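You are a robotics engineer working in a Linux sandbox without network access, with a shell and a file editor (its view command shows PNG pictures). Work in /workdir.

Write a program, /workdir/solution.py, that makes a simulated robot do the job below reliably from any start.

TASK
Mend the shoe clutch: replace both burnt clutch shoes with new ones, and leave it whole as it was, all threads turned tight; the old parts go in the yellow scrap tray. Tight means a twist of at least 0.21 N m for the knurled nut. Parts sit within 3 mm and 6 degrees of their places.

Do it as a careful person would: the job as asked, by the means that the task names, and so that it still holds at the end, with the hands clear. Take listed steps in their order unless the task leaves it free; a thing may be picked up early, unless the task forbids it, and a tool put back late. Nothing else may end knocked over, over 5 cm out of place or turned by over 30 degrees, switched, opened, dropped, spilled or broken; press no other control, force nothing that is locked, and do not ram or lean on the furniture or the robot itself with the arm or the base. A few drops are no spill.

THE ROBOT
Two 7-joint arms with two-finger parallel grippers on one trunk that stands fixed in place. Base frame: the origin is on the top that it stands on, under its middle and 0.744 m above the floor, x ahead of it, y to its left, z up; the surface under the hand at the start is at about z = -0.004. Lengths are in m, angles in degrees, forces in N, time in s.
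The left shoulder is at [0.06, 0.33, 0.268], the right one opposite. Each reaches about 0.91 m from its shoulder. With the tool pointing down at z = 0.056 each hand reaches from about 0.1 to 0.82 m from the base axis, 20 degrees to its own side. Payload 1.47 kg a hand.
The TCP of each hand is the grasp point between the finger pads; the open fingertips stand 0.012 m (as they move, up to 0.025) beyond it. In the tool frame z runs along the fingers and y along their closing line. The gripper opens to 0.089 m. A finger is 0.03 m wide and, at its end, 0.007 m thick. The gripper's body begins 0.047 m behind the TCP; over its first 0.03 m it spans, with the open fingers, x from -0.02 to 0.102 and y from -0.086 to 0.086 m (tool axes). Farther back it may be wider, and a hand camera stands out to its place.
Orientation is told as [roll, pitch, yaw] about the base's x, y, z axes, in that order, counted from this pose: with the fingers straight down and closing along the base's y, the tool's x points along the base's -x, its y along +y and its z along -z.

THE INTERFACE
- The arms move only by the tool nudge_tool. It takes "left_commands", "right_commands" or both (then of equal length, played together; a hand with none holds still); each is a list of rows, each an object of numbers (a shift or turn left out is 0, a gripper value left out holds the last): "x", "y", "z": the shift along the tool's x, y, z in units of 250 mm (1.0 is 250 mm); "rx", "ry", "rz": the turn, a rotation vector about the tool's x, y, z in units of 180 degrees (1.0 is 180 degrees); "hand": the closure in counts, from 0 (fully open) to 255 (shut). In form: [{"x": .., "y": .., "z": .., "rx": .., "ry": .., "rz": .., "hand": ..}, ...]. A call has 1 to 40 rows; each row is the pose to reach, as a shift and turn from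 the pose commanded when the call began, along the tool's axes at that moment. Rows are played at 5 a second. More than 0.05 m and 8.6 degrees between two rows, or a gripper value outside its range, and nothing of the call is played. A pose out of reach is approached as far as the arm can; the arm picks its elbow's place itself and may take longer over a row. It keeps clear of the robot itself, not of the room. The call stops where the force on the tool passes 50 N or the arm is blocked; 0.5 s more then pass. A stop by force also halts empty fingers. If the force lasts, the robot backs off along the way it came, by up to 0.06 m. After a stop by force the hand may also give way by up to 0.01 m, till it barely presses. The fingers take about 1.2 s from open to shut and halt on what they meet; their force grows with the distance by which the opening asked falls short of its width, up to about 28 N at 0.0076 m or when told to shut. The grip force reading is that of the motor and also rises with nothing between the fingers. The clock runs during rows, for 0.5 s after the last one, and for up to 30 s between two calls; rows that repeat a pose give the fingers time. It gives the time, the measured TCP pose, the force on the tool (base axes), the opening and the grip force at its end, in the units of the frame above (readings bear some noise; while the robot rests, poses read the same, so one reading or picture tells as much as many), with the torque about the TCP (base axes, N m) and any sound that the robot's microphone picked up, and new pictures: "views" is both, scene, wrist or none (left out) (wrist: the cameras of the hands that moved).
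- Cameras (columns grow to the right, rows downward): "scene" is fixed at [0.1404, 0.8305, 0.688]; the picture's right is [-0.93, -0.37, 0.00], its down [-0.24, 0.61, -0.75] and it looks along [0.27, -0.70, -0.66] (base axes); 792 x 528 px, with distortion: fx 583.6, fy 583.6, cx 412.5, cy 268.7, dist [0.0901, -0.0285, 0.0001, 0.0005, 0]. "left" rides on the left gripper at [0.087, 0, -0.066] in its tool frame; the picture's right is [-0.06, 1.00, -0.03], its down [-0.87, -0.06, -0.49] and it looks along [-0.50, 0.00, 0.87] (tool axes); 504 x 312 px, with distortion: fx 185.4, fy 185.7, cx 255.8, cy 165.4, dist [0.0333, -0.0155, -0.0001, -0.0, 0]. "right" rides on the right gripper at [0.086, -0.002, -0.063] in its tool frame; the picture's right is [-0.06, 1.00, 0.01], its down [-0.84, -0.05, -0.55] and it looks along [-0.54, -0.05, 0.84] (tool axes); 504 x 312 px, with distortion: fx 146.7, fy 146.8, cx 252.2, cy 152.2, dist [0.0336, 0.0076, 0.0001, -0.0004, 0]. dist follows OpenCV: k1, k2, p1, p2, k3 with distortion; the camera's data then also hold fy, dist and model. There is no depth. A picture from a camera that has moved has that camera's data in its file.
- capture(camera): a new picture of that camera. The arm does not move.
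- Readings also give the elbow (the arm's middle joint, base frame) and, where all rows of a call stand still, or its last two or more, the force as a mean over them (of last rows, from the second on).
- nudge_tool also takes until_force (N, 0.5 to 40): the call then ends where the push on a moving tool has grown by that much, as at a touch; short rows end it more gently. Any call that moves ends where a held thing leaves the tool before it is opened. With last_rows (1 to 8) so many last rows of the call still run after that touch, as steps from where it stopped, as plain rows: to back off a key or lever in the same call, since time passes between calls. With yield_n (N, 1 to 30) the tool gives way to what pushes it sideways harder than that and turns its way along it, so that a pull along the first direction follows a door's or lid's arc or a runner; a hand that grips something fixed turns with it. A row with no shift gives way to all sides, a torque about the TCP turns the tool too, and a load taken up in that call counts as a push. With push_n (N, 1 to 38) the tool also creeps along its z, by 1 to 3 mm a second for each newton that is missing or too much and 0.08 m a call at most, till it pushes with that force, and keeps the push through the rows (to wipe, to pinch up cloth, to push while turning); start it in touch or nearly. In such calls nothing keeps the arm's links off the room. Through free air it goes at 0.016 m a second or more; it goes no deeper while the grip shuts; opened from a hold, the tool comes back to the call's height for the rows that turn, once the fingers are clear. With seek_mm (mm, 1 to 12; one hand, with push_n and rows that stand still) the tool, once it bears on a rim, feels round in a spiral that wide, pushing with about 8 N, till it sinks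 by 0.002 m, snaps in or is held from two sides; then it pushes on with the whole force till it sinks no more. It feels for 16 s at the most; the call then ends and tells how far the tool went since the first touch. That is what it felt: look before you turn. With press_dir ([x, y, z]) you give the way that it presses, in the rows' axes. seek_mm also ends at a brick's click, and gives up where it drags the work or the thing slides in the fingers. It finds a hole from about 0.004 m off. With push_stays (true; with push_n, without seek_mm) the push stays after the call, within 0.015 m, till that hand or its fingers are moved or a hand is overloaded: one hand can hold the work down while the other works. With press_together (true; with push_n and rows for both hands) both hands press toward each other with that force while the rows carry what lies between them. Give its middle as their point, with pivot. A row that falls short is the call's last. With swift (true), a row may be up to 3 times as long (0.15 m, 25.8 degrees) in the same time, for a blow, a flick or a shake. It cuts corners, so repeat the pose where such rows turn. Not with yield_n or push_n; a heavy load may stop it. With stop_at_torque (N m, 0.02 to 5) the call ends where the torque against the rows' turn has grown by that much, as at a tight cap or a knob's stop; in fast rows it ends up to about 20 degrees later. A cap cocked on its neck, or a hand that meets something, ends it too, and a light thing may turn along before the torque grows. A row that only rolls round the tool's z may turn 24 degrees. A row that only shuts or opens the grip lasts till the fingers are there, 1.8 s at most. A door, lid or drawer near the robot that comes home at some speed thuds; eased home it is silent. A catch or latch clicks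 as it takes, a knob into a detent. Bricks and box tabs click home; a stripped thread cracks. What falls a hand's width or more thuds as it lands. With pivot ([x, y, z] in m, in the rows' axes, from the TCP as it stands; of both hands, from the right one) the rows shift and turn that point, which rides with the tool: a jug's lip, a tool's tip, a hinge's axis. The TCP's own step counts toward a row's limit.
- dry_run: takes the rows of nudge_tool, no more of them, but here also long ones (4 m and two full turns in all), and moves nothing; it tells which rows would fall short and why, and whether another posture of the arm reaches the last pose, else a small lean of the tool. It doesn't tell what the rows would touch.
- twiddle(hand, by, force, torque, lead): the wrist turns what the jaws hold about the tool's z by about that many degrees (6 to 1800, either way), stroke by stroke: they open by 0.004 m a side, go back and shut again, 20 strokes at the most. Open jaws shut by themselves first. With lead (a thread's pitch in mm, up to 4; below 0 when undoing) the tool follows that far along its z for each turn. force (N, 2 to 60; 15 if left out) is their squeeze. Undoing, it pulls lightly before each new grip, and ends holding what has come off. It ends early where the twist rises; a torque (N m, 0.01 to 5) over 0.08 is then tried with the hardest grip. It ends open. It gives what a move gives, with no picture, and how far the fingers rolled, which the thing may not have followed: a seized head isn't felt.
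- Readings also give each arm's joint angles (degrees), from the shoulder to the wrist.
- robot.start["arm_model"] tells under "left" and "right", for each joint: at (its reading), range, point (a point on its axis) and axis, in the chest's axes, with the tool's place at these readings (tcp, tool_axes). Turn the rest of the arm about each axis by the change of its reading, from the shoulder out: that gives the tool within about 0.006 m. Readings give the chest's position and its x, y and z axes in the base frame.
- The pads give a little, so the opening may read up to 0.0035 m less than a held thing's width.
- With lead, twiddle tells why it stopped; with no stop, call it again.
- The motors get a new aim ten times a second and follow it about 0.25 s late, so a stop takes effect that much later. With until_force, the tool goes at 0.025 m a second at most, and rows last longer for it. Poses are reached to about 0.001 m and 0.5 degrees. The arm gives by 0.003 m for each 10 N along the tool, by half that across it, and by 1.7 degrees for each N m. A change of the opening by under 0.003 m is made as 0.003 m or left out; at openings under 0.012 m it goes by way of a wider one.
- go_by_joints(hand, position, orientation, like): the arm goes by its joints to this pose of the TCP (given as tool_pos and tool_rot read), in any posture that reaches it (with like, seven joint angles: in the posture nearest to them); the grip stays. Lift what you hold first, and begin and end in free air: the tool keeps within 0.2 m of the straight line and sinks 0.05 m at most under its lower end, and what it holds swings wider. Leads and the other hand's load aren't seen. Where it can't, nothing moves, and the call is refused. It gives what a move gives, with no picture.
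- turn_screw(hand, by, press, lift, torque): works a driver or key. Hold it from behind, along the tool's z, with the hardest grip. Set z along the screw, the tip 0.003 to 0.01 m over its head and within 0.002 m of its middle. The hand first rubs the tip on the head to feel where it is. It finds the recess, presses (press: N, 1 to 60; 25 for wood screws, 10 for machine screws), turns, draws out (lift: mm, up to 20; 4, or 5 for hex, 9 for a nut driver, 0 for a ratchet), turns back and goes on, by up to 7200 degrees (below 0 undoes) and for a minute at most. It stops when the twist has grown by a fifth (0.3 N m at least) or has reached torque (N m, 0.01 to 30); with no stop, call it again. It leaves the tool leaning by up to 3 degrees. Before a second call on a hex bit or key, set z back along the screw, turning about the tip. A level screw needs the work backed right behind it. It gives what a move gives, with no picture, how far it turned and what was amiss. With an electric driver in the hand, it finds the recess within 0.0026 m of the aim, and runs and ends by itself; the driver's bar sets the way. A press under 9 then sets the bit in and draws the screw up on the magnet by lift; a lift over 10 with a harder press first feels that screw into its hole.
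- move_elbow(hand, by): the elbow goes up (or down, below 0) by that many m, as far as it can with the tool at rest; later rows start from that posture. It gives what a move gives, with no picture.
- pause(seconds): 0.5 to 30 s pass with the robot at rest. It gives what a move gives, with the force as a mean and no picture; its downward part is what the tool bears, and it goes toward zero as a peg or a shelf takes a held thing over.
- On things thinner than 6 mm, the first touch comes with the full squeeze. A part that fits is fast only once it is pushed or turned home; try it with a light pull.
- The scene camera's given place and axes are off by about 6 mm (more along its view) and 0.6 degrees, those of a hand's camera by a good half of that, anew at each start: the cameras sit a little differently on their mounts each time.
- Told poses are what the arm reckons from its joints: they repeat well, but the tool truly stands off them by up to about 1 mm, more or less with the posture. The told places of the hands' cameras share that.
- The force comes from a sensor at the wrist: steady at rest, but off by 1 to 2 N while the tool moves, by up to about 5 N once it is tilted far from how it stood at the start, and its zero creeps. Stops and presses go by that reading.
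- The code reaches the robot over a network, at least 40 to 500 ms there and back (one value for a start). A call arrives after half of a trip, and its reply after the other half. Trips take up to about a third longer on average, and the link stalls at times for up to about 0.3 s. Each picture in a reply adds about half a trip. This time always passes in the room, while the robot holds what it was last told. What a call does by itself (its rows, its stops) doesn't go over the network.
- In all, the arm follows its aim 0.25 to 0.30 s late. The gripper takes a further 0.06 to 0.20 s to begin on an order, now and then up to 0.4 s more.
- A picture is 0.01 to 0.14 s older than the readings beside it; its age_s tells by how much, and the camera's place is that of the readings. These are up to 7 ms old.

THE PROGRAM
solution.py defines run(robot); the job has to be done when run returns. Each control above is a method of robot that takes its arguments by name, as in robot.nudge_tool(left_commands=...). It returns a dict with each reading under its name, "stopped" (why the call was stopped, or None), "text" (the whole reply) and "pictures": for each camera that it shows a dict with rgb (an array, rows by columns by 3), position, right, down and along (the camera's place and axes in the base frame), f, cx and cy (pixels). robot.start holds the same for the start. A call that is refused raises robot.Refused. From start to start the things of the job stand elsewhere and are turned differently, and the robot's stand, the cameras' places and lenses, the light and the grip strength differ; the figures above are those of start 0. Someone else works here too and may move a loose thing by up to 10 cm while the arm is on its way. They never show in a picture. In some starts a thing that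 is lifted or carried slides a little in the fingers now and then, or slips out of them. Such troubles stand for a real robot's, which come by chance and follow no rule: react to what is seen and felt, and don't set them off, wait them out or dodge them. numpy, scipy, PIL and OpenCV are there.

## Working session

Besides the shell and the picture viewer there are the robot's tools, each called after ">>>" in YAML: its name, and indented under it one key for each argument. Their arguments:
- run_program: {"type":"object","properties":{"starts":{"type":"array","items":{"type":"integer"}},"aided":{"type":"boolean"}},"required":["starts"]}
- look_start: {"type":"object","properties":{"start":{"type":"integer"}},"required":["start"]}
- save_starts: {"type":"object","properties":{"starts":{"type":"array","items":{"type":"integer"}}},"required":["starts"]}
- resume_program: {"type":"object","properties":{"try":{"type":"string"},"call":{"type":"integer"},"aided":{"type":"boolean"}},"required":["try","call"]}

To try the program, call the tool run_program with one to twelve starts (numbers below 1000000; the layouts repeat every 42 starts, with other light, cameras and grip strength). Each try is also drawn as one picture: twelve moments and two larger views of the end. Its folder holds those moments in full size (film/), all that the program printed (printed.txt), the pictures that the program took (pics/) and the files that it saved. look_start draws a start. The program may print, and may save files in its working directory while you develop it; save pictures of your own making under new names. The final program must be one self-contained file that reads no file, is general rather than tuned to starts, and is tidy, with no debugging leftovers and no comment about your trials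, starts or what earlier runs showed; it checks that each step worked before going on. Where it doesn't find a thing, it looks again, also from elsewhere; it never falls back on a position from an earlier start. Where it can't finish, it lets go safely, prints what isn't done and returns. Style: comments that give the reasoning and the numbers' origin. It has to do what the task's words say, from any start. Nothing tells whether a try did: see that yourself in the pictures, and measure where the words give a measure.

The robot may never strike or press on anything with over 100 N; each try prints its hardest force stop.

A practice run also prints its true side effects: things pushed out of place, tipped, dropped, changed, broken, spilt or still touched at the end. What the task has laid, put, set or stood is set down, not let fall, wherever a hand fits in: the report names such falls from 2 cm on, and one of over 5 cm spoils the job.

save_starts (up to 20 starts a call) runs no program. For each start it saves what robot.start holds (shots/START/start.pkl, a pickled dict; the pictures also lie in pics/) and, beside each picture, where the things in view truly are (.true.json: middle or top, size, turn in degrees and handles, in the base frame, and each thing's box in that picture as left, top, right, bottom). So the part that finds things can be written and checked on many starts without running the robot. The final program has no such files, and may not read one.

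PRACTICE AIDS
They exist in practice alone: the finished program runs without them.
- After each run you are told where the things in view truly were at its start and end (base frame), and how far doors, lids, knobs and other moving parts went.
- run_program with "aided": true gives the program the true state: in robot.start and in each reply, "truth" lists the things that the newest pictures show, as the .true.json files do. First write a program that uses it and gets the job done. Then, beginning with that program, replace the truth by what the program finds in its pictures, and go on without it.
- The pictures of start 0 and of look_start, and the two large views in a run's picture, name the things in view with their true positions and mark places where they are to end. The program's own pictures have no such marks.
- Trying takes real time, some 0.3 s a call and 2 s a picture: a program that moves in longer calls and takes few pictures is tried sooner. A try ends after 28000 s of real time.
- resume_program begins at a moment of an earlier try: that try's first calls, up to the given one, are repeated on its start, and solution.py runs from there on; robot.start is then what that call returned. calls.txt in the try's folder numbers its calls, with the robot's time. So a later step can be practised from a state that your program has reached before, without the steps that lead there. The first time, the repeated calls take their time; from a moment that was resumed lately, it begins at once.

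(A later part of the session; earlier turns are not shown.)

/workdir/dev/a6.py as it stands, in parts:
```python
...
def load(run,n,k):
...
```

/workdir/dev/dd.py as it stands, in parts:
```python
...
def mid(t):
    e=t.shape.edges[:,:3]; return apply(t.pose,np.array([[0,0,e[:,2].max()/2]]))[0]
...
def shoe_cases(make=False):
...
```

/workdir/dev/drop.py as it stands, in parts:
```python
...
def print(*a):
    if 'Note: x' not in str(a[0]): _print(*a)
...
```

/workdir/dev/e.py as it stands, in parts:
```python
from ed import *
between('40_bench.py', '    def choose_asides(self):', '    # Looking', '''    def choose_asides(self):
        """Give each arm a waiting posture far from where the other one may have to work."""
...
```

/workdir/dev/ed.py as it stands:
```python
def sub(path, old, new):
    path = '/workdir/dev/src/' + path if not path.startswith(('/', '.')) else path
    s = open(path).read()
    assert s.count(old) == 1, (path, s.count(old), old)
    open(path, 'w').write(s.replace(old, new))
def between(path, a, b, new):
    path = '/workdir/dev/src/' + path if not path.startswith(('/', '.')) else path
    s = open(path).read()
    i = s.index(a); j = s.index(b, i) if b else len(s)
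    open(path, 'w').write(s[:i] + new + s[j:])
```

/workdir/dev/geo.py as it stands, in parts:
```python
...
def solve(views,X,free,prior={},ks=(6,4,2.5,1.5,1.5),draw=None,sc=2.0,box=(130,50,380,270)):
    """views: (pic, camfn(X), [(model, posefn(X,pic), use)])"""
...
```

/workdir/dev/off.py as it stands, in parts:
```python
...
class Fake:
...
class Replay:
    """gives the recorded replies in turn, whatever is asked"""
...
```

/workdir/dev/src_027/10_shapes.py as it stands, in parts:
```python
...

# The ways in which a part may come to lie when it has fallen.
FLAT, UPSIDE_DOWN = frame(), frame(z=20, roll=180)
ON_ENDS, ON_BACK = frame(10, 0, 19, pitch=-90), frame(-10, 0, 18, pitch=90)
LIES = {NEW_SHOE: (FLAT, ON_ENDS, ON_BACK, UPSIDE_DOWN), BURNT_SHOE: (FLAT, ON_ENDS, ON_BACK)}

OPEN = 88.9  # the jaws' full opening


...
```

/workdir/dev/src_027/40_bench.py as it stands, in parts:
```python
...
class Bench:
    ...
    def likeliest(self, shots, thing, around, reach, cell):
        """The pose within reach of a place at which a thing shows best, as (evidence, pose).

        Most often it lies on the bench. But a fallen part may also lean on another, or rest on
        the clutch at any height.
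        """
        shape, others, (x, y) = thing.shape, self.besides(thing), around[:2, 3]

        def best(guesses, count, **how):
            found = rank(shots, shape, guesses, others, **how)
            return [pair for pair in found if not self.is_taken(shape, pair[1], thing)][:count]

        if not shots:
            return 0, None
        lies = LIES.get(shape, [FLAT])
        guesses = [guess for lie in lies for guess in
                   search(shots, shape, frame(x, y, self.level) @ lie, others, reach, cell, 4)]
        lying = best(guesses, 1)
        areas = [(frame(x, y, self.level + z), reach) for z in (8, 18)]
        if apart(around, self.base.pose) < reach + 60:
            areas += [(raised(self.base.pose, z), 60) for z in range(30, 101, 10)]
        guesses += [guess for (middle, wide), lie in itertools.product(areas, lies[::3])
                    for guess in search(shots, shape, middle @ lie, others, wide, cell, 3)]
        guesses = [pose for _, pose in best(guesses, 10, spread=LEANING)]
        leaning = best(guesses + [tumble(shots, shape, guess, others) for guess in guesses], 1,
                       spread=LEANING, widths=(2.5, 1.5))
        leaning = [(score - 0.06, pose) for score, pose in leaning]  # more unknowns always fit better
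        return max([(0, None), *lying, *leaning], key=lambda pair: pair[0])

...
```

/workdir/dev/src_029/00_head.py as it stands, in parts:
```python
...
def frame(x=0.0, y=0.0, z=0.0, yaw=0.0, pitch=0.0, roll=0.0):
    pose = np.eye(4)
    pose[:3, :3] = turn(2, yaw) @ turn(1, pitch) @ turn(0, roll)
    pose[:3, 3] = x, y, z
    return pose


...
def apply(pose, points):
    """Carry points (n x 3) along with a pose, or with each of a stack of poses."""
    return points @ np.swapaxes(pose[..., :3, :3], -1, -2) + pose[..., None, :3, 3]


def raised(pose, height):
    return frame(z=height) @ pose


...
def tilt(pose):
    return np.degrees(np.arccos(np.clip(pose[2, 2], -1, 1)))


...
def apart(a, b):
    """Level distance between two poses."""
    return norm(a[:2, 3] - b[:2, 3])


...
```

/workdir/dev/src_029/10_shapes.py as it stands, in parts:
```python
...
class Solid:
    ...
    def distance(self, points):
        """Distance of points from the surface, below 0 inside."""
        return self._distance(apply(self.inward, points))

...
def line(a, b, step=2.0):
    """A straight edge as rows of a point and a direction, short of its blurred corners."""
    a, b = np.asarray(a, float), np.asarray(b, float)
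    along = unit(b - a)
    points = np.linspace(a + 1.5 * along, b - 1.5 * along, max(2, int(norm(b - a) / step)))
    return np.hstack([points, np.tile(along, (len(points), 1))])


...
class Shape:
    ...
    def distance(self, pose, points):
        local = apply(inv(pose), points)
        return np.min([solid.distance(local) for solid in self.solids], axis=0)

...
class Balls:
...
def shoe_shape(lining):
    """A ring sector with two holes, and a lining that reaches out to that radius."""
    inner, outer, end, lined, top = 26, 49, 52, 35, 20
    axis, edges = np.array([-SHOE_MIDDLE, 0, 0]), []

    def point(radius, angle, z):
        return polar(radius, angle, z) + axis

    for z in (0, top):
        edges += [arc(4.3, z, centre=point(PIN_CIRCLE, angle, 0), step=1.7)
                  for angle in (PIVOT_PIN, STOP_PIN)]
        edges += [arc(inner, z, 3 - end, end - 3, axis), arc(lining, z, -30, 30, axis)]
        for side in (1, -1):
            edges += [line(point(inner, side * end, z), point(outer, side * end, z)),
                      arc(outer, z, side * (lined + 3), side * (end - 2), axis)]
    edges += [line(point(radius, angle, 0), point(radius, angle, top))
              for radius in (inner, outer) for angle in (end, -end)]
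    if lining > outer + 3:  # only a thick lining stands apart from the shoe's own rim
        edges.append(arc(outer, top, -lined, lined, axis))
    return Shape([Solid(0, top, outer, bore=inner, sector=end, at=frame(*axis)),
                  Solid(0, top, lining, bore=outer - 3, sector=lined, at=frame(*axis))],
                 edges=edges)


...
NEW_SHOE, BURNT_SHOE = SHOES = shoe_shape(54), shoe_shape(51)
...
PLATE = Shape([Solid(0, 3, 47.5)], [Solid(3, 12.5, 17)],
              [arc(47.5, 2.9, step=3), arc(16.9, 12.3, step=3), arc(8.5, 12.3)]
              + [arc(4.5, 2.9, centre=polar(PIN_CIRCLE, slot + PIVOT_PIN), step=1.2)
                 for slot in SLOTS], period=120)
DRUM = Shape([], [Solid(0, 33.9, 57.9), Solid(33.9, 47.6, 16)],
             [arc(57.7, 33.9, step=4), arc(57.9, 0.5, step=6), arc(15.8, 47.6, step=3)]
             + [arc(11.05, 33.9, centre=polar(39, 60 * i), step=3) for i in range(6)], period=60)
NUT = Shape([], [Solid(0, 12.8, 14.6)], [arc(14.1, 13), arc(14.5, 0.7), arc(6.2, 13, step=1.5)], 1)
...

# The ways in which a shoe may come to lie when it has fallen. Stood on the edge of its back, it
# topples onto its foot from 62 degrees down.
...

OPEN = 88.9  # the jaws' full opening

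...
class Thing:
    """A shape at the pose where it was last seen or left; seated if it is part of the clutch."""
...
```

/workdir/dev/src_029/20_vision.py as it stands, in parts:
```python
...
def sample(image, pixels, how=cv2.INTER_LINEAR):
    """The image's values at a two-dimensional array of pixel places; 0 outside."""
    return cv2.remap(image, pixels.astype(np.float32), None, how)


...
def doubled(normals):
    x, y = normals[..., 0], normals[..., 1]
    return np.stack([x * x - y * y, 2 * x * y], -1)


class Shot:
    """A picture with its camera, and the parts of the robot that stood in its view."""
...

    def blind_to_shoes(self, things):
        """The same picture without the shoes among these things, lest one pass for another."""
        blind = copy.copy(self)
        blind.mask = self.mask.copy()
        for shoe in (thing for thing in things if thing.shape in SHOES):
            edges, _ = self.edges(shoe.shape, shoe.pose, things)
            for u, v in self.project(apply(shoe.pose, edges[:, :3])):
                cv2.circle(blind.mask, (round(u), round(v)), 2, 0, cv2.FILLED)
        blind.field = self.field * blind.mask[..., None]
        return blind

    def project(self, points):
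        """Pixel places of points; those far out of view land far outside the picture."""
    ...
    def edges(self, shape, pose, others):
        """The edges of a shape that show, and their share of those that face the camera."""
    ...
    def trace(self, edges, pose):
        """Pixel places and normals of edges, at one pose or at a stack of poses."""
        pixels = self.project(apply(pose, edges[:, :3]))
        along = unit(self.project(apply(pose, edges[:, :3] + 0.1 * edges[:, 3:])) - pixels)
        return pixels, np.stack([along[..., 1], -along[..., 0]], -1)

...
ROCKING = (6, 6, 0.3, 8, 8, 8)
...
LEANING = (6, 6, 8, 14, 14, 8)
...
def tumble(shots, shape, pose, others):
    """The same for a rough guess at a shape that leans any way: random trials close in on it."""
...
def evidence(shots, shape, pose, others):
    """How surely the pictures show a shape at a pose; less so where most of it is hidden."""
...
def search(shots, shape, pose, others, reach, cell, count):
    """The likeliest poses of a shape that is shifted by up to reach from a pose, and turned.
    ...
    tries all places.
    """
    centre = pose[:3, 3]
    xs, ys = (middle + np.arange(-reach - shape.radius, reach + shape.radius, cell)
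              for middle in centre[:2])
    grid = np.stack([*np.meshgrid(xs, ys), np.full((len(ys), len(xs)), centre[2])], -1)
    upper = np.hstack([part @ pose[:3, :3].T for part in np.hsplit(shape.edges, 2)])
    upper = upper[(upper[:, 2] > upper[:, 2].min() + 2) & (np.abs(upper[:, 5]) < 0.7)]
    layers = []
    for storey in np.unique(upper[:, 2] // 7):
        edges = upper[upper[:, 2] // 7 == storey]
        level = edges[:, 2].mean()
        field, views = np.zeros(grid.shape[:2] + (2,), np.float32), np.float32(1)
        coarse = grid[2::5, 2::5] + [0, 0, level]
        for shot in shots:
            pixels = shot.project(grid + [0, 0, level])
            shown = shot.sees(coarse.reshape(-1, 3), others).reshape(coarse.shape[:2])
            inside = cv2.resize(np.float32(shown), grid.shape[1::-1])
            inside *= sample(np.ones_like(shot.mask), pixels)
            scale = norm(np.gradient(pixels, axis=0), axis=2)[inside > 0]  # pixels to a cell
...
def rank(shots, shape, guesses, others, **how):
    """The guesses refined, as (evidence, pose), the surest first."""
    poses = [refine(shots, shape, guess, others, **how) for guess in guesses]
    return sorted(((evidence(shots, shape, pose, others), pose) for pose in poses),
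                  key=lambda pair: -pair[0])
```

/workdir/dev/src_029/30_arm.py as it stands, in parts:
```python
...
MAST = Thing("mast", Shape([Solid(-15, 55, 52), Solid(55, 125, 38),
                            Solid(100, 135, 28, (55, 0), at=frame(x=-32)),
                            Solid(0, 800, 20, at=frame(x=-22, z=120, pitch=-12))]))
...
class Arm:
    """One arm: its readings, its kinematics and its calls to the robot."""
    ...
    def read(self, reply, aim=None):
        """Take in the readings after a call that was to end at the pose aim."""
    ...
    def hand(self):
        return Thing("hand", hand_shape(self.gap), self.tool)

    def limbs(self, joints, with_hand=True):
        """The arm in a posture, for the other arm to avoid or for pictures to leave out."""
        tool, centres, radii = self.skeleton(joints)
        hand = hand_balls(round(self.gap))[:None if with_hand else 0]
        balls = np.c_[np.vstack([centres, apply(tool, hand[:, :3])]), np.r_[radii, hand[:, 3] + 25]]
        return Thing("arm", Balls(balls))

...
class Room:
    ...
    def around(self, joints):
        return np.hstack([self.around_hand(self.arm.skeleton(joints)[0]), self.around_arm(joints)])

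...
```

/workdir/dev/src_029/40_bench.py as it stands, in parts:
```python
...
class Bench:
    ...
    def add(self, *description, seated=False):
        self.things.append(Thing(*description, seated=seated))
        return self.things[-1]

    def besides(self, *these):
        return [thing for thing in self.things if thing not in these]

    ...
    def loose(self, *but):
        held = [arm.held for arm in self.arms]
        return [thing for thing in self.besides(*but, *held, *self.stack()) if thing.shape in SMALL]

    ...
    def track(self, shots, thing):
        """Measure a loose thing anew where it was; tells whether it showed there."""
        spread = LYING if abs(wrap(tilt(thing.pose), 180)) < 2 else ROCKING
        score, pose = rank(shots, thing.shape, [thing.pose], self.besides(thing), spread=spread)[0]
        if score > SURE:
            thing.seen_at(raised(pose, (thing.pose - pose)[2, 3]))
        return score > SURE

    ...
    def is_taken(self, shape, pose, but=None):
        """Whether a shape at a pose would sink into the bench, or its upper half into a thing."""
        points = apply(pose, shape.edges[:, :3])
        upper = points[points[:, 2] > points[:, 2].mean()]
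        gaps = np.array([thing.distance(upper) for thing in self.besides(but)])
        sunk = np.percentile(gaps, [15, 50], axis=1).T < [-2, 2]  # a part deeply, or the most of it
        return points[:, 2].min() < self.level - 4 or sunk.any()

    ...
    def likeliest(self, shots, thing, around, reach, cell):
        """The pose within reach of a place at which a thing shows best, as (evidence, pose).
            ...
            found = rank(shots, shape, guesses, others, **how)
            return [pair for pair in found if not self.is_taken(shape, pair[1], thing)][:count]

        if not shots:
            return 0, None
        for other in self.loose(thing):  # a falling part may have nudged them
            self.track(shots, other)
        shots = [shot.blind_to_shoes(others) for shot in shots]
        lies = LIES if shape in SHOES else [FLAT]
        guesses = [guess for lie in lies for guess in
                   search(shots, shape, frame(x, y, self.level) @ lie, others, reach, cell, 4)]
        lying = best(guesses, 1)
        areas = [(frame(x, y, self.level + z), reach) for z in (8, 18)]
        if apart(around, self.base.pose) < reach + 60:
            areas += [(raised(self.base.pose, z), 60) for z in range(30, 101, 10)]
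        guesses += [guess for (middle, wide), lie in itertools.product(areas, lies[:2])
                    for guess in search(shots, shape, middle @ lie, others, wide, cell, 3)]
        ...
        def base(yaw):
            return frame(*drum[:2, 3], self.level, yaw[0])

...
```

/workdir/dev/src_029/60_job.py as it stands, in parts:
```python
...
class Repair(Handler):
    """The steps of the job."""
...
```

View /workdir/dev/s1.png

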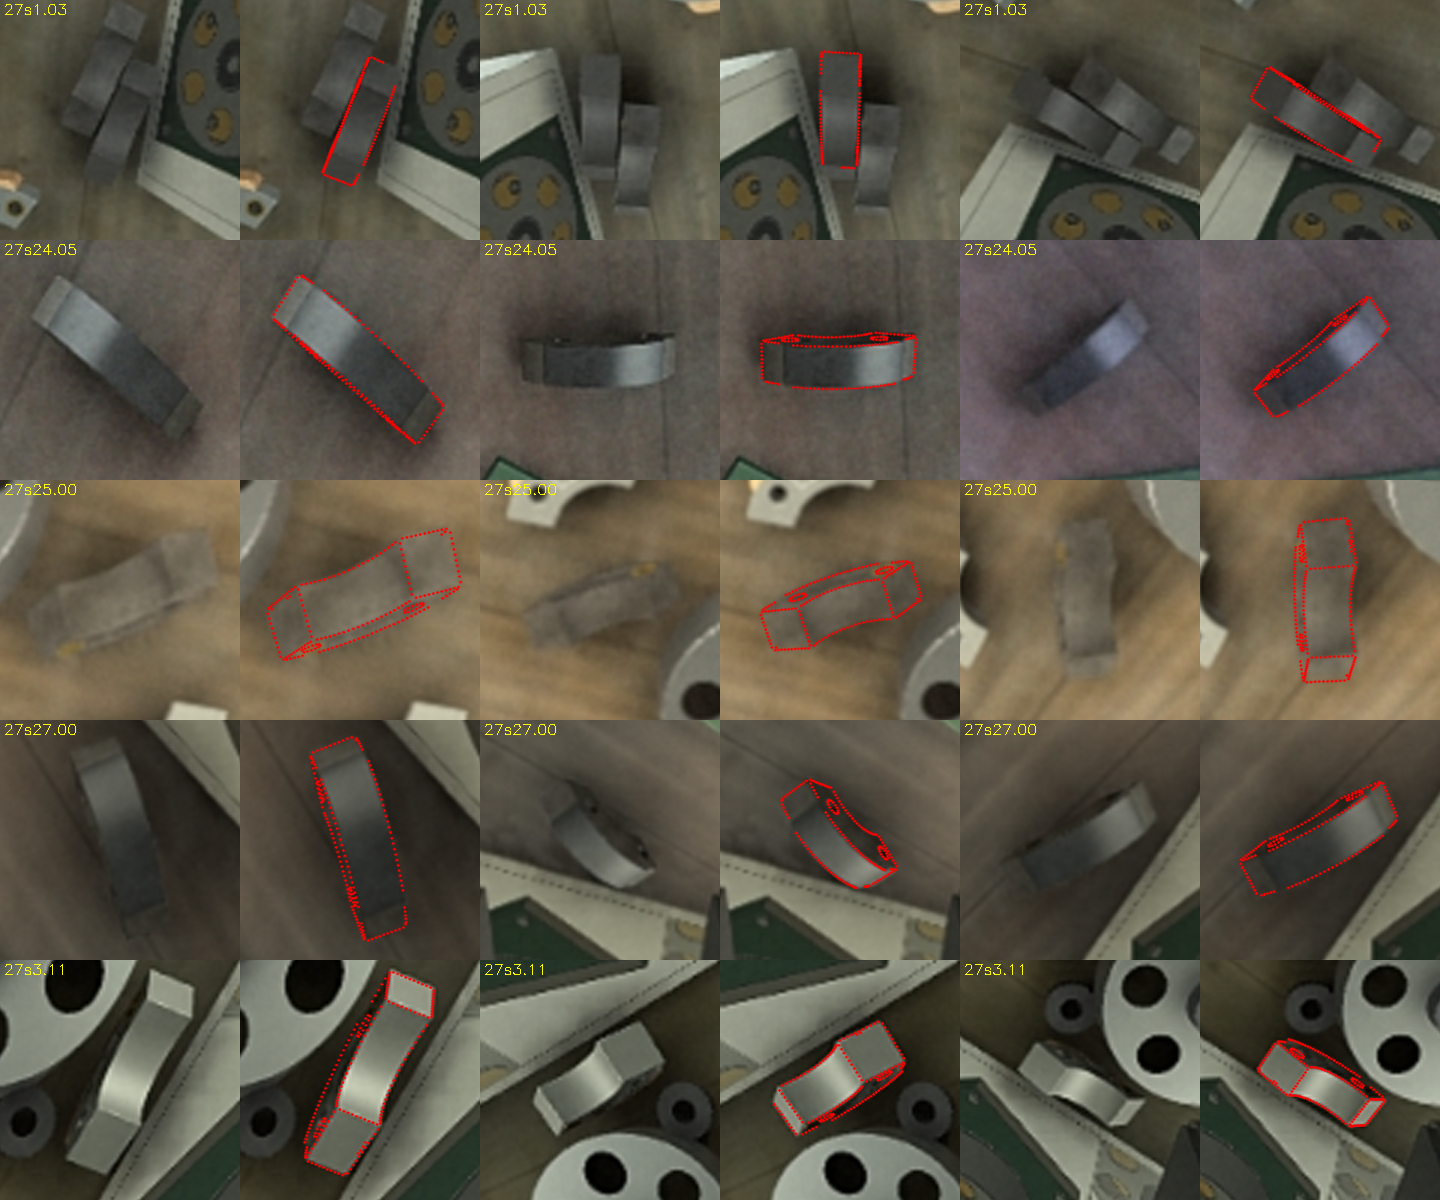

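```bash
cd /workdir/dev && cp -r src src_030 && python3 - <<'EOF'
from ed import *
between('10_shapes.py', '# The ways in which a shoe may come', 'OPEN = 88.9', '''# The ways in which a part may come to lie when it has fallen.
FLAT, UPSIDE_DOWN = frame(), frame(z=20, roll=180)
ON_BACK, ON_ENDS = frame(-10, 0, 18, pitch=90), frame(10, 0, 19, pitch=-90)
ON_RIM = frame(-6.4, 0, 15, pitch=90)
LIES = {NUT: (FLAT, ON_RIM), **dict.fromkeys(SHOES, (FLAT, UPSIDE_DOWN, ON_BACK, ON_ENDS))}

''')
sub('40_bench.py', "lies = LIES if shape in SHOES else [FLAT]", "lies = LIES.get(shape, [FLAT])")
EOF
cat > e3.py <<'EOF'
"""phantoms: search for a thing that is not there"""
from dd import *
import time
part=int(sys.argv[1]); k=0
for b,t,D in shoe_cases():
    k+=1
    if k%6!=part: continue
    for shape,name in ((BURNT_SHOE,'shoe'),(NUT,'nut')):
        keep=list(b.things)
        if shape is NUT: b.things=[x for x in b.things]
        g=b.add('ghost',shape,D['args'][0]); t0=time.time()
        sc,p=b.likeliest(D['shots'],g,*D['args'])
        if p is None: print(D['id'],name,'none')
        else:
            pts=apply(p,shape.edges[:,:3]); near={x.name:round(float(x.distance(pts).min())) for x in b.besides(g)+D['shots'][0].robot_parts if x.distance(pts).min()<12}
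            print(D['id'],name,'%.2f'%sc,'low %.0f tilt %.0f'%(pts[:,2].min()-b.level,tilt(p)),near,'%.0fs'%(time.time()-t0),flush=True)
        b.things=keep
EOF
export OMP_NUM_THREADS=1; (timeout 560 python3 e3.py 0 > o0.txt &  timeout 560 python3 e3.py 3 > o1.txt; wait); cat o0.txt o1.txt
```

```text
27s1.06 shoe 0.57 low -0 tilt 90 {'column': -11} 17s
27s1.06 nut 0.51 low 5 tilt 101 {'column': -5} 4s
27s24.03 shoe 0.42 low 52 tilt 23 {} 17s
27s24.03 nut 0.59 low 9 tilt 109 {'base': 2, 'hub': 8} 4s
27s27.02 shoe 0.47 low 53 tilt 144 {'column': -7} 18s
27s27.02 nut 0.58 low 54 tilt 91 {'hub': -1} 4s
27s31.01 shoe 0.49 low 1 tilt 110 {'column': -13} 17s
27s31.01 nut 0.61 low 27 tilt 109 {'column': 2} 4s
27s32.03 shoe 0.58 low -0 tilt 90 {'base': 1} 17s
27s32.03 nut 0.52 low 1 tilt 90 {} 4s
27s7.02 shoe 0.38 low -0 tilt 180 {'side plate': -1} 17s
27s7.02 nut 0.50 low 1 tilt 90 {'new shoe': 12} 4s
27s1.02 shoe 0.42 low 0 tilt 90 {'base': 5} 17s
27s1.02 nut 0.44 low 15 tilt 3 {'nut': 2} 4s
27s14.04 shoe 0.49 low 0 tilt 180 {'side plate': -1} 18s
27s14.04 nut 0.61 low 10 tilt 19 {'side plate': -3} 4s
27s27.00 shoe 0.34 low 10 tilt 174 {'leaflet': -2} 18s
27s27.00 nut 0.51 low 13 tilt 4 {'nut': 1} 4s
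27s3.03 shoe 0.52 low 0 tilt 0 {'side plate': -1} 17s
27s3.03 nut 0.78 low 11 tilt 28 {'side plate': -1} 4s
27s31.04 shoe 0.55 low -0 tilt 90 {'leaflet': -1} 10s
27s31.04 nut 0.56 low 4 tilt 72 {} 2s
27s35.05 shoe 0.53 low -4 tilt 95 {} 17s
27s35.05 nut 0.58 low 2 tilt 6 {'nut': -2} 4s
```

```bash
cd /workdir/dev && python3 - <<'EOF'
from ed import *
between('20_vision.py', '    def blind_to_shoes(', '        blind.field =', '''    def blind_to(self, things):
        """The same picture without the edges of these things, lest they pass for another's."""
        blind = copy.copy(self)
        blind.mask = self.mask.copy()
        for thing in (thing for thing in things if isinstance(thing.shape, Shape)):
            edges, _ = self.edges(thing.shape, thing.pose, things)
            for u, v in self.project(apply(thing.pose, edges[:, :3])):
                cv2.circle(blind.mask, (round(u), round(v)), 2, 0, cv2.FILLED)
''')
sub('40_bench.py', 'blind_to_shoes', 'blind_to')
EOF
cat > e4.py <<'EOF'
"""candidates with features, true thing present (shoe) or absent (nut)"""
from dd import *
import time
def cands(self, shots, thing, around, reach, cell):
    shape, others, (x, y) = thing.shape, self.besides(thing), around[:2, 3]
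    def best(guesses, count, **how):
        found = rank(shots, shape, guesses, others, **how)
        return [pair for pair in found if not self.is_taken(shape, pair[1], thing)][:count]
    lies = LIES.get(shape, [FLAT])
    guesses = [guess for lie in lies for guess in search(shots, shape, frame(x, y, self.level) @ lie, others, reach, cell, 4)]
    lying = best(guesses, 8, spread=ROCKING)
    areas = [(frame(x, y, self.level + z), reach) for z in (8, 18)]
    if apart(around, self.base.pose) < reach + 60:
        areas += [(raised(self.base.pose, z), 60) for z in range(30, 101, 10)]
    guesses += [guess for (middle, wide), lie in itertools.product(areas, lies[:2]) for guess in search(shots, shape, middle @ lie, others, wide, cell, 3)]
    guesses = [pose for _, pose in best(guesses, 10, spread=LEANING)]
    leaning = best(guesses + [tumble(shots, shape, guess, others) for guess in guesses], 8, spread=LEANING, widths=(2.5, 1.5))
    return [(0,)+p for p in lying]+[(1,)+p for p in leaning]
part=int(sys.argv[1]); k=0; out=[]
for b,t,D in shoe_cases():
    k+=1
    if k%2!=part: continue
    allshots=D['shots']+D['more']
    for o in b.loose(): 
        if o.shape not in SHOES: b.track(allshots,o)
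    for g in (t,None):
        if g is None:
            if k%4>1: continue
            g=b.add('ghost',NUT,D['args'][0])
        others=b.besides(g); S=[s.blind_to(others) for s in allshots]
        for kind,sc,p in cands(b,S[:2],g,*D['args']):
            sc4,p4=rank(S,g.shape,[p],others,spread=LEANING if kind else ROCKING,widths=(2.5,1.5))[0]
            pts=apply(p4,g.shape.edges[:,:3])
            d=norm(mid(Thing('',g.shape,p4))-mid(t)) if g is t else 999; ang=np.degrees(np.arccos(np.clip(p4[:3,0]@t.pose[:3,0],-1,1)))
            out.append(dict(id=D['id']+str(k),nut=g is not t,kind=kind,sc=sc,sc4=sc4,held=evidence(S[2:],g.shape,p,others) if S[2:] else 0,d=d,ang=ang,low=pts[:,2].min()-b.level,tilt=tilt(p4),
              near=min((float(x.distance(pts).min()),x.name) for x in others),robot=min(float(x.distance(pts).min()) for x in S[0].robot_parts if x.name in('mast','column')),off=apart(t.pose,D['args'][0]),pose=p4,face=p4[:3,2]@t.pose[:3,2]))
pickle.dump(out,open(f'c{part}.pkl','wb'))
EOF
export OMP_NUM_THREADS=1; (timeout 575 python3 e4.py 0 &  timeout 575 python3 e4.py 1; wait)
cat > e5.py <<'EOF'
import pickle,collections
C=pickle.load(open('c0.pkl','rb'))+pickle.load(open('c1.pkl','rb')); G=collections.defaultdict(list)
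for c in C: G[c['nut'],c['id']].append(c)
for k,g in sorted(G.items()):
    ok=lambda c: c['robot']>-3 and (c['kind']==0 or min(c['near'][0],c['robot'])<3)
    T=[c for c in g if c['d']<5 and c['ang']<15]; P=[c for c in g if c['d']>25 and ok(c)]; M=[c for c in g if c['d']<=25 and c not in [] and not(c['d']<5 and c['ang']<15) and ok(c)]
    f=lambda L: (lambda c:'%d %.2f %.2f h%.2f t%3.0f'%(c['kind'],c['sc'],c['sc4'],c['held'],c['tilt']))(max(L,key=lambda c:c['sc4'])) if L else ' '*22
    p=P and max(P,key=lambda c:c['sc4'])
    print('nut' if k[0] else '   ',k[1].ljust(11),f(T),'|',f(M),'|',f(P),p and (round(p['near'][0]),p['near'][1][:6]))
EOF
python3 e5.py
```

```text
    27s1.001    1 0.55 0.56 h0.58 t 90 | 0 0.38 0.37 h0.37 t168 | 1 0.44 0.40 h0.37 t122 (-2, 'leafle')
    27s1.022    1 0.48 0.50 h0.53 t 90 | 0 0.36 0.39 h0.33 t  2 | 0 0.31 0.33 h0.29 t170 (1, 'burnt ')
    27s1.023                           |                        | 0 0.33 0.35 h0.35 t173 (-7, 'burnt ')
    27s1.034                           | 1 0.37 0.36 h0.33 t 90 | 0 0.45 0.42 h0.39 t 82 (17, 'base')
    27s1.045    1 0.36 0.39 h0.39 t 90 |                        | 0 0.37 0.35 h0.28 t 87 (17, 'base')
    27s1.066    1 0.88 0.88 h0.87 t  1 | 0 0.61 0.64 h0.64 t178 |                        []
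    27s1.077    1 0.91 0.92 h0.91 t179 | 0 0.73 0.71 h0.70 t  1 | 0 0.41 0.43 h0.41 t 95 (23, 'base')
    27s14.038   1 0.72 0.78 h0.82 t  2 | 0 0.60 0.60 h0.63 t175 | 0 0.39 0.41 h0.43 t 92 (8, 'side p')
    27s14.049   0 0.84 0.83 h0.83 t  3 | 0 0.65 0.66 h0.68 t175 | 0 0.56 0.44 h0.40 t 79 (16, 'new sh')
    27s14.0510  0 0.86 0.87 h0.87 t177 | 0 0.59 0.60 h0.61 t  4 | 0 0.58 0.57 h0.56 t 95 (5, 'base')
    27s24.0011  0 0.70 0.71 h0.71 t179 | 0 0.71 0.62 h0.56 t  3 | 1 0.58 0.59 h0.38 t172 (-2, 'leafle')
    27s24.0312  0 0.77 0.77 h0.77 t179 | 1 0.74 0.72 h0.69 t  3 | 0 0.30 0.39 h0.29 t110 (-2, 'leafle')
    27s24.0513  0 0.61 0.56 h0.48 t 91 | 0 0.50 0.44 h0.37 t 97 | 0 0.26 0.23 h0.20 t 89 (41, 'new sh')
    27s25.0014  1 0.48 0.45 h0.42 t 93 | 0 0.28 0.28 h0.25 t  6 | 0 0.49 0.42 h0.28 t 93 (13, 'base')
    27s27.0015                         | 0 0.34 0.37 h0.25 t 84 | 0 0.36 0.33 h0.29 t 90 (42, 'base')
    27s27.0116                         | 0 0.47 0.42 h0.33 t102 | 1 0.51 0.39 h0.25 t 92 (2, 'burnt ')
    27s27.0117  1 0.71 0.69 h0.66 t 92 | 0 0.63 0.65 h0.64 t 88 | 0 0.40 0.38 h0.23 t 92 (29, 'burnt ')
    27s27.0218  1 0.63 0.63 h0.65 t 89 | 0 0.36 0.38 h0.40 t171 | 1 0.53 0.39 h0.27 t146 (31, 'hub')
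    27s27.0319  0 0.92 0.88 h0.84 t 91 | 0 0.89 0.76 h0.63 t 89 |                        []
    27s3.0120                          | 0 0.47 0.40 h0.32 t 10 | 0 0.28 0.30 h0.31 t 92 (-2, 'nut')
    27s3.0321   1 0.88 0.91 h0.91 t 14 | 0 0.61 0.66 h0.61 t167 |                        []
    27s3.1122                          | 0 0.53 0.66 h0.42 t 75 | 0 0.45 0.40 h0.33 t 92 (17, 'base')
    27s3.1223   0 0.63 0.67 h0.71 t 90 | 1 0.56 0.44 h0.28 t118 | 0 0.27 0.29 h0.28 t 95 (49, 'base')
    27s31.0124  1 0.70 0.67 h0.51 t  2 | 0 0.43 0.39 h0.31 t176 | 0 0.38 0.27 h0.22 t 85 (1, 'base')
    27s31.0225  1 0.57 0.57 h0.59 t 89 | 0 0.29 0.27 h0.27 t  3 | 0 0.33 0.34 h0.35 t 80 (1, 'base')
    27s31.0326  1 0.68 0.67 h0.64 t176 | 0 0.43 0.40 h0.31 t  1 | 1 0.58 0.54 h0.44 t121 (0, 'leafle')
    27s31.0427  0 0.78 0.77 h0.74 t178 | 0 0.57 0.55 h0.51 t  1 | 0 0.54 0.61 h0.57 t 97 (-1, 'leafle')
    27s32.0128  0 0.86 0.84 h0.82 t179 | 0 0.68 0.64 h0.60 t  5 | 0 0.39 0.26 h0.10 t 88 (7, 'tray')
    27s32.0229  1 0.58 0.60 h0.62 t161 |                        | 0 0.40 0.36 h0.32 t 88 (0, 'base')
    27s32.0330  1 0.84 0.83 h0.83 t  2 | 0 0.37 0.40 h0.47 t 88 | 0 0.50 0.42 h0.38 t101 (81, 'base')
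    27s35.0031  0 0.82 0.80 h0.77 t  8 | 0 0.65 0.61 h0.58 t172 | 0 0.50 0.52 h0.33 t 69 (-2, 'leafle')
    27s35.0232                         | 0 0.56 0.54 h0.48 t162 | 0 0.62 0.50 h0.39 t 96 (5, 'base')
    27s35.0533  0 0.61 0.66 h0.69 t  3 |                        | 0 0.49 0.44 h0.34 t 95 (10, 'new sh')
    27s35.0634  0 0.62 0.66 h0.70 t  4 | 0 0.42 0.38 h0.35 t170 | 0 0.48 0.43 h0.33 t 95 (12, 'new sh')
    27s7.0135   1 0.41 0.41 h0.42 t 21 | 1 0.34 0.31 h0.28 t161 | 0 0.30 0.30 h0.30 t167 (-2, 'nut')
    27s7.0236   0 0.63 0.61 h0.59 t175 | 1 0.52 0.50 h0.45 t  4 | 0 0.48 0.44 h0.42 t 97 (19, 'base')
    27s7.0237   0 0.73 0.73 h0.72 t180 | 0 0.51 0.51 h0.51 t  1 |                        []
    27s7.0338   0 0.79 0.78 h0.75 t 87 | 1 0.77 0.72 h0.68 t 87 | 0 0.38 0.40 h0.35 t  4 (-5, 'burnt ')
nut 27s1.001                           |                        | 1 0.71 0.68 h0.66 t118 (89, 'base')
nut 27s1.034                           |                        | 0 0.20 0.22 h0.22 t 16 (14, 'base')
nut 27s1.045                           |                        | 0 0.30 0.24 h0.13 t 98 (5, 'burnt ')
nut 27s14.038                          |                        | 1 0.40 0.36 h0.36 t 92 (0, 'base')
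nut 27s14.049                          |                        | 0 0.53 0.51 h0.47 t101 (16, 'burnt ')
nut 27s24.0312                         |                        | 1 0.37 0.49 h0.31 t 74 (-2, 'leafle')
nut 27s24.0513                         |                        | 0 0.51 0.42 h0.37 t107 (82, 'burnt ')
nut 27s27.0116                         |                        | 1 0.55 0.59 h0.49 t 73 (-2, 'leafle')
nut 27s27.0117                         |                        | 1 0.59 0.57 h0.46 t 73 (-2, 'leafle')
nut 27s3.0120                          |                        | 0 0.18 0.17 h0.18 t 11 (7, 'base')
nut 27s3.0321                          |                        | 0 0.28 0.24 h0.20 t  7 (7, 'new sh')
nut 27s31.0124                         |                        | 0 0.53 0.43 h0.29 t 95 (16, 'base')
nut 27s31.0225                         |                        | 1 0.32 0.35 h0.33 t105 (5, 'base')
nut 27s32.0128                         |                        | 0 0.45 0.50 h0.58 t 80 (6, 'base')
nut 27s32.0229                         |                        | 0 0.39 0.45 h0.37 t 99 (19, 'base')
nut 27s35.0232                         |                        | 0 0.41 0.37 h0.25 t 81 (5, 'base')
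nut 27s35.0533                         |                        | 0 0.56 0.44 h0.31 t 89 (5, 'new sh')
nut 27s7.0236                          |                        | 1 0.40 0.49 h0.34 t 75 (-2, 'leafle')
nut 27s7.0237                          |                        | 0 0.46 0.39 h0.32 t100 (11, 'new sh')
```

```bash
cd /workdir/dev && cat >> dd.py <<'EOF'
@functools.lru_cache(maxsize=1)
def _old(run):
    R=Replay(run); b=Repair(R)
    L=R.L; F=Fake(L[0][2]); arms={s:Arm(F,s) for s in ('left','right')}; out=[]; tr={}
    for n,kw,r in L:
        if not isinstance(r,dict): continue
        if n=='nudge_tool' and 'until_force' in kw: break
        for a in arms.values():
            if a.side+'_tool_pos' in r: a.read(r)
        for c,p in r['pictures'].items():
            if c!='scene': out.append(Shot(p,[MAST]+[x for a in arms.values() for x in (a.column,a.limbs(a.joints,a.side!=c),a.hand())],arms[c]))
        for t in r.get('truth') or []:
            if 'centre' in t: tr[(t['name'],round(t['centre'][0],2),round(t['centre'][1],2))]=t
    sh={'relined clutch shoe':NEW_SHOE,'clutch drum':DRUM,'knurled nut':NUT}
    return arms,out,[Thing(t['name'],sh[t['name']],T(t)) for t in tr.values() if t['name'] in sh and (t['centre'][2]<.02 or 'shoe' not in t['name'])]
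def old_shots(D,b):
    r,s=D['id'].split('s'); arms,out,mov=_old(f"0{r}_start{s.split('.')[0]}")
    for f in glob.glob(f"/workdir/runs/0{r}_start{s.split('.')[0]}/drop_*.pkl"):
        if all((a.camera_error!=np.eye(4)).any() for a in arms.values()): break
        E=pickle.load(open(f,'rb'))
        for x in [y for rr in E['rounds'] for y in rr[0]]+E['extra']:
            for s_ in out:
                if s_.data['f']==x[0]['f']: s_.arm.camera_error=x[1]
    return out,mov
EOF
cat > e6.py <<'EOF'
from dd import *
import collections
C=pickle.load(open('c0.pkl','rb'))+pickle.load(open('c1.pkl','rb')); G=collections.defaultdict(list)
for c in C: G[c['id']].append(c)
def iso(shots,shape,pose,others):
    """least agreement over the directions of the edges, in the thing's own axes"""
    A=np.zeros((3,3));B=np.zeros((3,3))
    for s in shots:
        e,share=s.edges(shape,pose,others)
        if len(e)<8: continue
        px,n=s.trace(e,pose); a=(sample(s.field,px[None])[0]*doubled(n)).sum(1); d=e[:,3:]@pose[:3,:3].T
        A+=(d.T*a)@d; B+=d.T@d
    if np.trace(B)==0: return 0
    return np.linalg.eigvals(np.linalg.solve(B[:2,:2]+1e-3*np.eye(2),A[:2,:2])).real.min()
k=0
for b,t,D in shoe_cases():
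    k+=1; S=D['shots']+D['more']; old,mov=old_shots(D,b)
    for o in b.loose(): 
        if o.shape not in SHOES: b.track(S,o)
    fixed=[x for x in b.things if x.name in('base','leaflet','wall','tray')]
    old=[s.blind_to(mov) for s in old]
    for nut in (False,True):
        others=b.besides(None if nut else t); M=[s.blind_to([x for x in others if x.shape in (*SHOES,PLATE,DRUM,NUT)]) for s in S]
        for c in G[D['id']+str(k)]:
            if c['nut']!=nut: continue
            sh=NUT if nut else t.shape
            c['new']=evidence(M,sh,c['pose'],others); c['old']=evidence(old,sh,c['pose'],fixed); c['iso']=iso(M,sh,c['pose'],others)
pickle.dump(C,open('c.pkl','wb'))
EOF
cat > e5.py <<'EOF'
import pickle,collections,sys
C=pickle.load(open('c.pkl','rb')); G=collections.defaultdict(list)
for c in C: G[c['nut'],c['id']].append(c)
F=[lambda c:c['new'],lambda c:c['new']-c['old'],lambda c:c['iso'],lambda c:(c['iso']+c['new'])/2-max(c['old'],0)]
for k,g in sorted(G.items()):
    ok=lambda c: c['robot']>-3 and (c['kind']==0 or min(c['near'][0],c['robot'])<3)
    T=[c for c in g if c['d']<5 and c['ang']<15]; P=[c for c in g if c['d']>25 and ok(c)]
    print('nut' if k[0] else '   ',k[1].ljust(11),'t%3.0f'%T[0]['tilt'] if T else '    ',' | '.join('%5s %5s'%tuple('%.2f'%max(map(f,L)) if L else '' for L in (T,P)) for f in F))
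EOF
OMP_NUM_THREADS=1 timeout 570 python3 e6.py && python3 e5.py
```

```text
    27s1.001    t 90  0.64  0.40 |  0.45  0.22 |  0.46  0.48 |  0.36  0.02
    27s1.022    t 90  0.53  0.33 |  0.40  0.20 |  0.57  0.14 |  0.41  0.10
    27s1.023                0.35 |        0.27 |        0.21 |        0.20
    27s1.034                0.42 |        0.27 |        0.17 |        0.16
    27s1.045    t 96  0.47  0.41 |  0.38  0.26 |  0.45  0.21 |  0.38  0.21
    27s1.066    t  1  0.88       |  0.97       |  0.85       |  0.86      
    27s1.077    t179  0.92  0.43 |  0.93  0.26 |  0.91  0.18 |  0.92  0.13
    27s14.038   t  1  0.80  0.41 |  0.75  0.13 |  0.80 -0.03 |  0.75 -0.09
    27s14.049   t  3  0.83  0.44 |  0.81  0.27 |  0.80  0.20 |  0.79  0.03
    27s14.0510  t177  0.87  0.57 |  0.90  0.34 |  0.87 -0.32 |  0.87 -0.10
    27s24.0011  t179  0.75  0.60 |  0.69  0.27 |  0.76  0.79 |  0.69  0.34
    27s24.0312  t179  0.82  0.39 |  0.76  0.09 |  0.83 -0.07 |  0.76 -0.14
    27s24.0513  t 88  0.56  0.23 |  0.59  0.07 |  0.50 -0.15 |  0.53 -0.12
    27s25.0014  t 93  0.45  0.46 |  0.47  0.21 |  0.39  0.07 |  0.42  0.01
    27s27.0015              0.33 |        0.14 |       -0.04 |       -0.06
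    27s27.0116              0.39 |        0.24 |        0.13 |        0.05
    27s27.0117  t 92  0.69  0.38 |  0.64  0.21 |  0.49 -0.14 |  0.53 -0.05
    27s27.0218  t 90  0.64  0.39 |  0.58  0.37 |  0.37  0.16 |  0.45  0.26
    27s27.0319  t 91  0.88       |  0.96       |  0.87       |  0.87      
    27s3.0120               0.34 |        0.43 |        0.33 |        0.34
    27s3.0321   t 14  0.91       |  0.90       |  0.87       |  0.88      
    27s3.1122               0.43 |        0.24 |        0.22 |        0.15
    27s3.1223   t 90  0.72  0.29 |  0.61  0.11 |  0.67  0.12 |  0.59  0.01
    27s31.0124  t  2  0.72  0.28 |  0.54  0.24 |  0.75  0.14 |  0.56  0.17
    27s31.0225  t 89  0.69  0.38 |  0.82  0.26 |  0.25  0.29 |  0.47  0.21
    27s31.0326  t176  0.70  0.54 |  0.70  0.54 |  0.74  0.12 |  0.72  0.25
    27s31.0427  t178  0.84  0.61 |  0.84  0.61 |  0.81  0.08 |  0.82  0.24
    27s32.0128  t179  0.84  0.26 |  0.87  0.15 |  0.84  0.28 |  0.84  0.16
    27s32.0229  t161  0.75  0.39 |  0.74  0.33 |  0.75  0.33 |  0.74  0.30
    27s32.0330  t  2  0.83  0.42 |  0.86  0.16 |  0.80 -0.04 |  0.82 -0.07
    27s35.0031  t  8  0.80  0.52 |  0.78  0.12 |  0.78 -0.32 |  0.77 -0.27
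    27s35.0232              0.53 |        0.36 |       -0.32 |       -0.05
    27s35.0533  t  3  0.66  0.44 |  0.62  0.01 |  0.68 -0.02 |  0.63 -0.22
    27s35.0634  t  4  0.66  0.43 |  0.62  0.01 |  0.67 -0.13 |  0.63 -0.28
    27s7.0135   t 21  0.41  0.30 |  0.35  0.35 |  0.30  0.27 |  0.30  0.29
    27s7.0236   t175  0.63  0.44 |  0.57  0.16 |  0.66 -0.03 |  0.59 -0.05
    27s7.0237   t180  0.77       |  0.67       |  0.80       |  0.69      
    27s7.0338   t 87  0.87  0.40 |  0.63  0.31 |  0.89  0.34 |  0.63  0.28
nut 27s1.001                0.68 |        0.33 |        0.72 |        0.21
nut 27s1.034                0.22 |        0.19 |        0.16 |        0.16
nut 27s1.045                0.24 |        0.21 |        0.11 |        0.13
nut 27s14.038               0.38 |        0.53 |        0.24 |        0.26
nut 27s14.049               0.51 |        0.27 |        0.24 |        0.10
nut 27s24.0312              0.52 |        0.37 |        0.24 |        0.25
nut 27s24.0513              0.42 |        0.28 |        0.29 |        0.03
nut 27s27.0116              0.59 |        0.29 |        0.12 |        0.12
nut 27s27.0117              0.57 |        0.29 |        0.12 |        0.12
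nut 27s3.0120               0.17 |        0.17 |        0.06 |        0.12
nut 27s3.0321               0.24 |        0.13 |        0.14 |        0.04
nut 27s31.0124              0.43 |        0.29 |        0.20 |        0.15
nut 27s31.0225              0.35 |        0.25 |        0.22 |        0.15
nut 27s32.0128              0.51 |        0.40 |        0.20 |        0.21
nut 27s32.0229              0.45 |        0.30 |        0.07 |        0.10
nut 27s35.0232              0.39 |        0.37 |        0.25 |        0.27
nut 27s35.0533              0.44 |        0.46 |        0.30 |        0.30
nut 27s7.0236               0.49 |        0.23 |        0.22 |        0.15
nut 27s7.0237               0.39 |        0.23 |        0.22 |        0.15
```

```bash
cd /workdir/dev && python3 - <<'EOF'
from ed import *
sub('10_shapes.py', '''    edges += [line(point(radius, angle, 0), point(radius, angle, top))
              for radius in (inner, outer) for angle in (end, -end)]
''', '''    edges += [line(point(radius, side * angle, 0), point(radius, side * angle, top))
              for radius, angle in ((inner, end), (outer, end), (lining, lined)) for side in (1, -1)]
''')
sub('20_vision.py', '''    layers = []
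    for storey in np.unique(upper[:, 2] // 7):
        edges = upper[upper[:, 2] // 7 == storey]
''', '''    # Each direction counts alike, or any long seam would pass for a long thing.
    if ISO: upper[:, 3:] /= np.sqrt(((upper[:, 3:] @ upper[:, 3:].T) ** 4).sum(1, keepdims=True)) ** ISO
    layers = []
    for storey in np.unique(upper[:, 2] // 7):
        edges = upper[upper[:, 2] // 7 == storey]
''')
EOF
cat > e7.py <<'EOF'
import off
from dd import *
import time
k=0
for b,t,D in shoe_cases():
    k+=1
    if k%2!=int(sys.argv[1]): continue
    lie=min(LIES[t.shape],key=lambda l:norm(l[2,:3]-t.pose[2,:3]))
    if norm(lie[2,:3]-t.pose[2,:3])>.4 or mid(t)[2]-b.level>25: continue
    others=b.besides(t); S=[s.blind_to([x for x in others if x.shape in (*SHOES,PLATE,DRUM,NUT)]) for s in D['shots']+D['more']]; o=[]
    for n in (2,4):
        for off.ISO in (0,.5,1):
            G=search(S[:n],t.shape,frame(*D['args'][0][:2,3],b.level)@lie,others,180,1.5,30)
            r=[i for i,g in enumerate(G) if norm(mid(Thing('',t.shape,g))-mid(t))<8 and abs(g[:3,1]@t.pose[:3,1])>.93]
            o.append(r[0] if r else -1)
    print(D['id'],'%3.0f %4.1f'%(tilt(t.pose),t.pose[2,0]),o,flush=True)
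EOF
export OMP_NUM_THREADS=1; (timeout 560 python3 e7.py 0 > o0.txt &  timeout 560 python3 e7.py 1 > o1.txt; wait); cat o0.txt o1.txt | sort -k2,3
```

```text
27s14.04   0  0.0 [0, 0, 0, 0, 0, 0]
27s35.05   0  0.0 [0, 0, 0, 0, 0, 0]
27s35.06   0  0.0 [0, 0, 0, 0, 0, 0]
27s1.06   0 -0.0 [0, 0, 0, 0, 0, 0]
27s14.03   0 -0.0 [0, 0, 0, 0, 0, 0]
27s3.03   0 -0.0 [0, 0, 0, 0, 0, 0]
27s31.01   0 -0.0 [0, 0, 0, 0, 0, 0]
27s32.03   0 -0.0 [0, 0, 0, 0, 0, 0]
27s35.00   0 -0.0 [0, 0, 0, 0, 0, 0]
27s35.02   0 -0.0 [0, 0, 0, 0, 0, 0]
27s3.01  20  0.2 [-1, -1, -1, -1, -1, -1]
27s3.11  88 -1.0 [0, 0, 0, 0, 0, 0]
27s7.03  89  0.9 [0, 0, 0, 0, 0, 0]
27s1.02  89 -1.0 [6, 2, 0, 15, 9, 0]
27s27.02  89 -1.0 [0, 0, 0, 0, 0, 0]
27s3.12  89 -1.0 [0, 0, 0, 0, 0, 0]
27s24.05  90  1.0 [0, 0, 0, 0, 0, 0]
27s27.00  90  1.0 [2, 1, 0, 0, 0, 0]
27s27.01  90  1.0 [0, 0, 0, 0, 0, 0]
27s1.00  90 -1.0 [0, 0, 0, 0, 0, 0]
27s1.02  90 -1.0 [6, 0, 0, 0, 0, 0]
27s1.03  91  1.0 [-1, -1, 7, 27, 14, 6]
27s27.01  91 -1.0 [0, 0, 0, 0, 0, 0]
27s27.03  91 -1.0 [0, 0, 0, 0, 0, 0]
27s31.02  91 -1.0 [0, 0, 0, 0, 0, 0]
27s1.04  92 -1.0 [0, 0, 0, 0, 0, 0]
27s25.00  93 -1.0 [2, 0, 0, 0, 0, 0]
27s7.01 171 -0.1 [0, 0, 0, 0, 0, 0]
27s24.03 175 -0.0 [0, 0, 0, 0, 0, 0]
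27s7.02 175 -0.1 [0, 0, 0, 0, 0, 0]
27s24.00 176 -0.0 [0, 0, 0, 0, 0, 0]
27s31.03 176 -0.0 [0, 0, 0, 0, 0, 0]
27s14.05 177 -0.1 [0, 0, 0, 0, 0, 0]
27s31.04 178  0.0 [0, 0, 0, 0, 0, 0]
27s32.01 178 -0.0 [0, 0, 0, 0, 0, 0]
27s1.07 179 -0.0 [0, 0, 0, 0, 0, 0]
27s7.02 180 -0.0 [0, 0, 0, 0, 0, 0]
```

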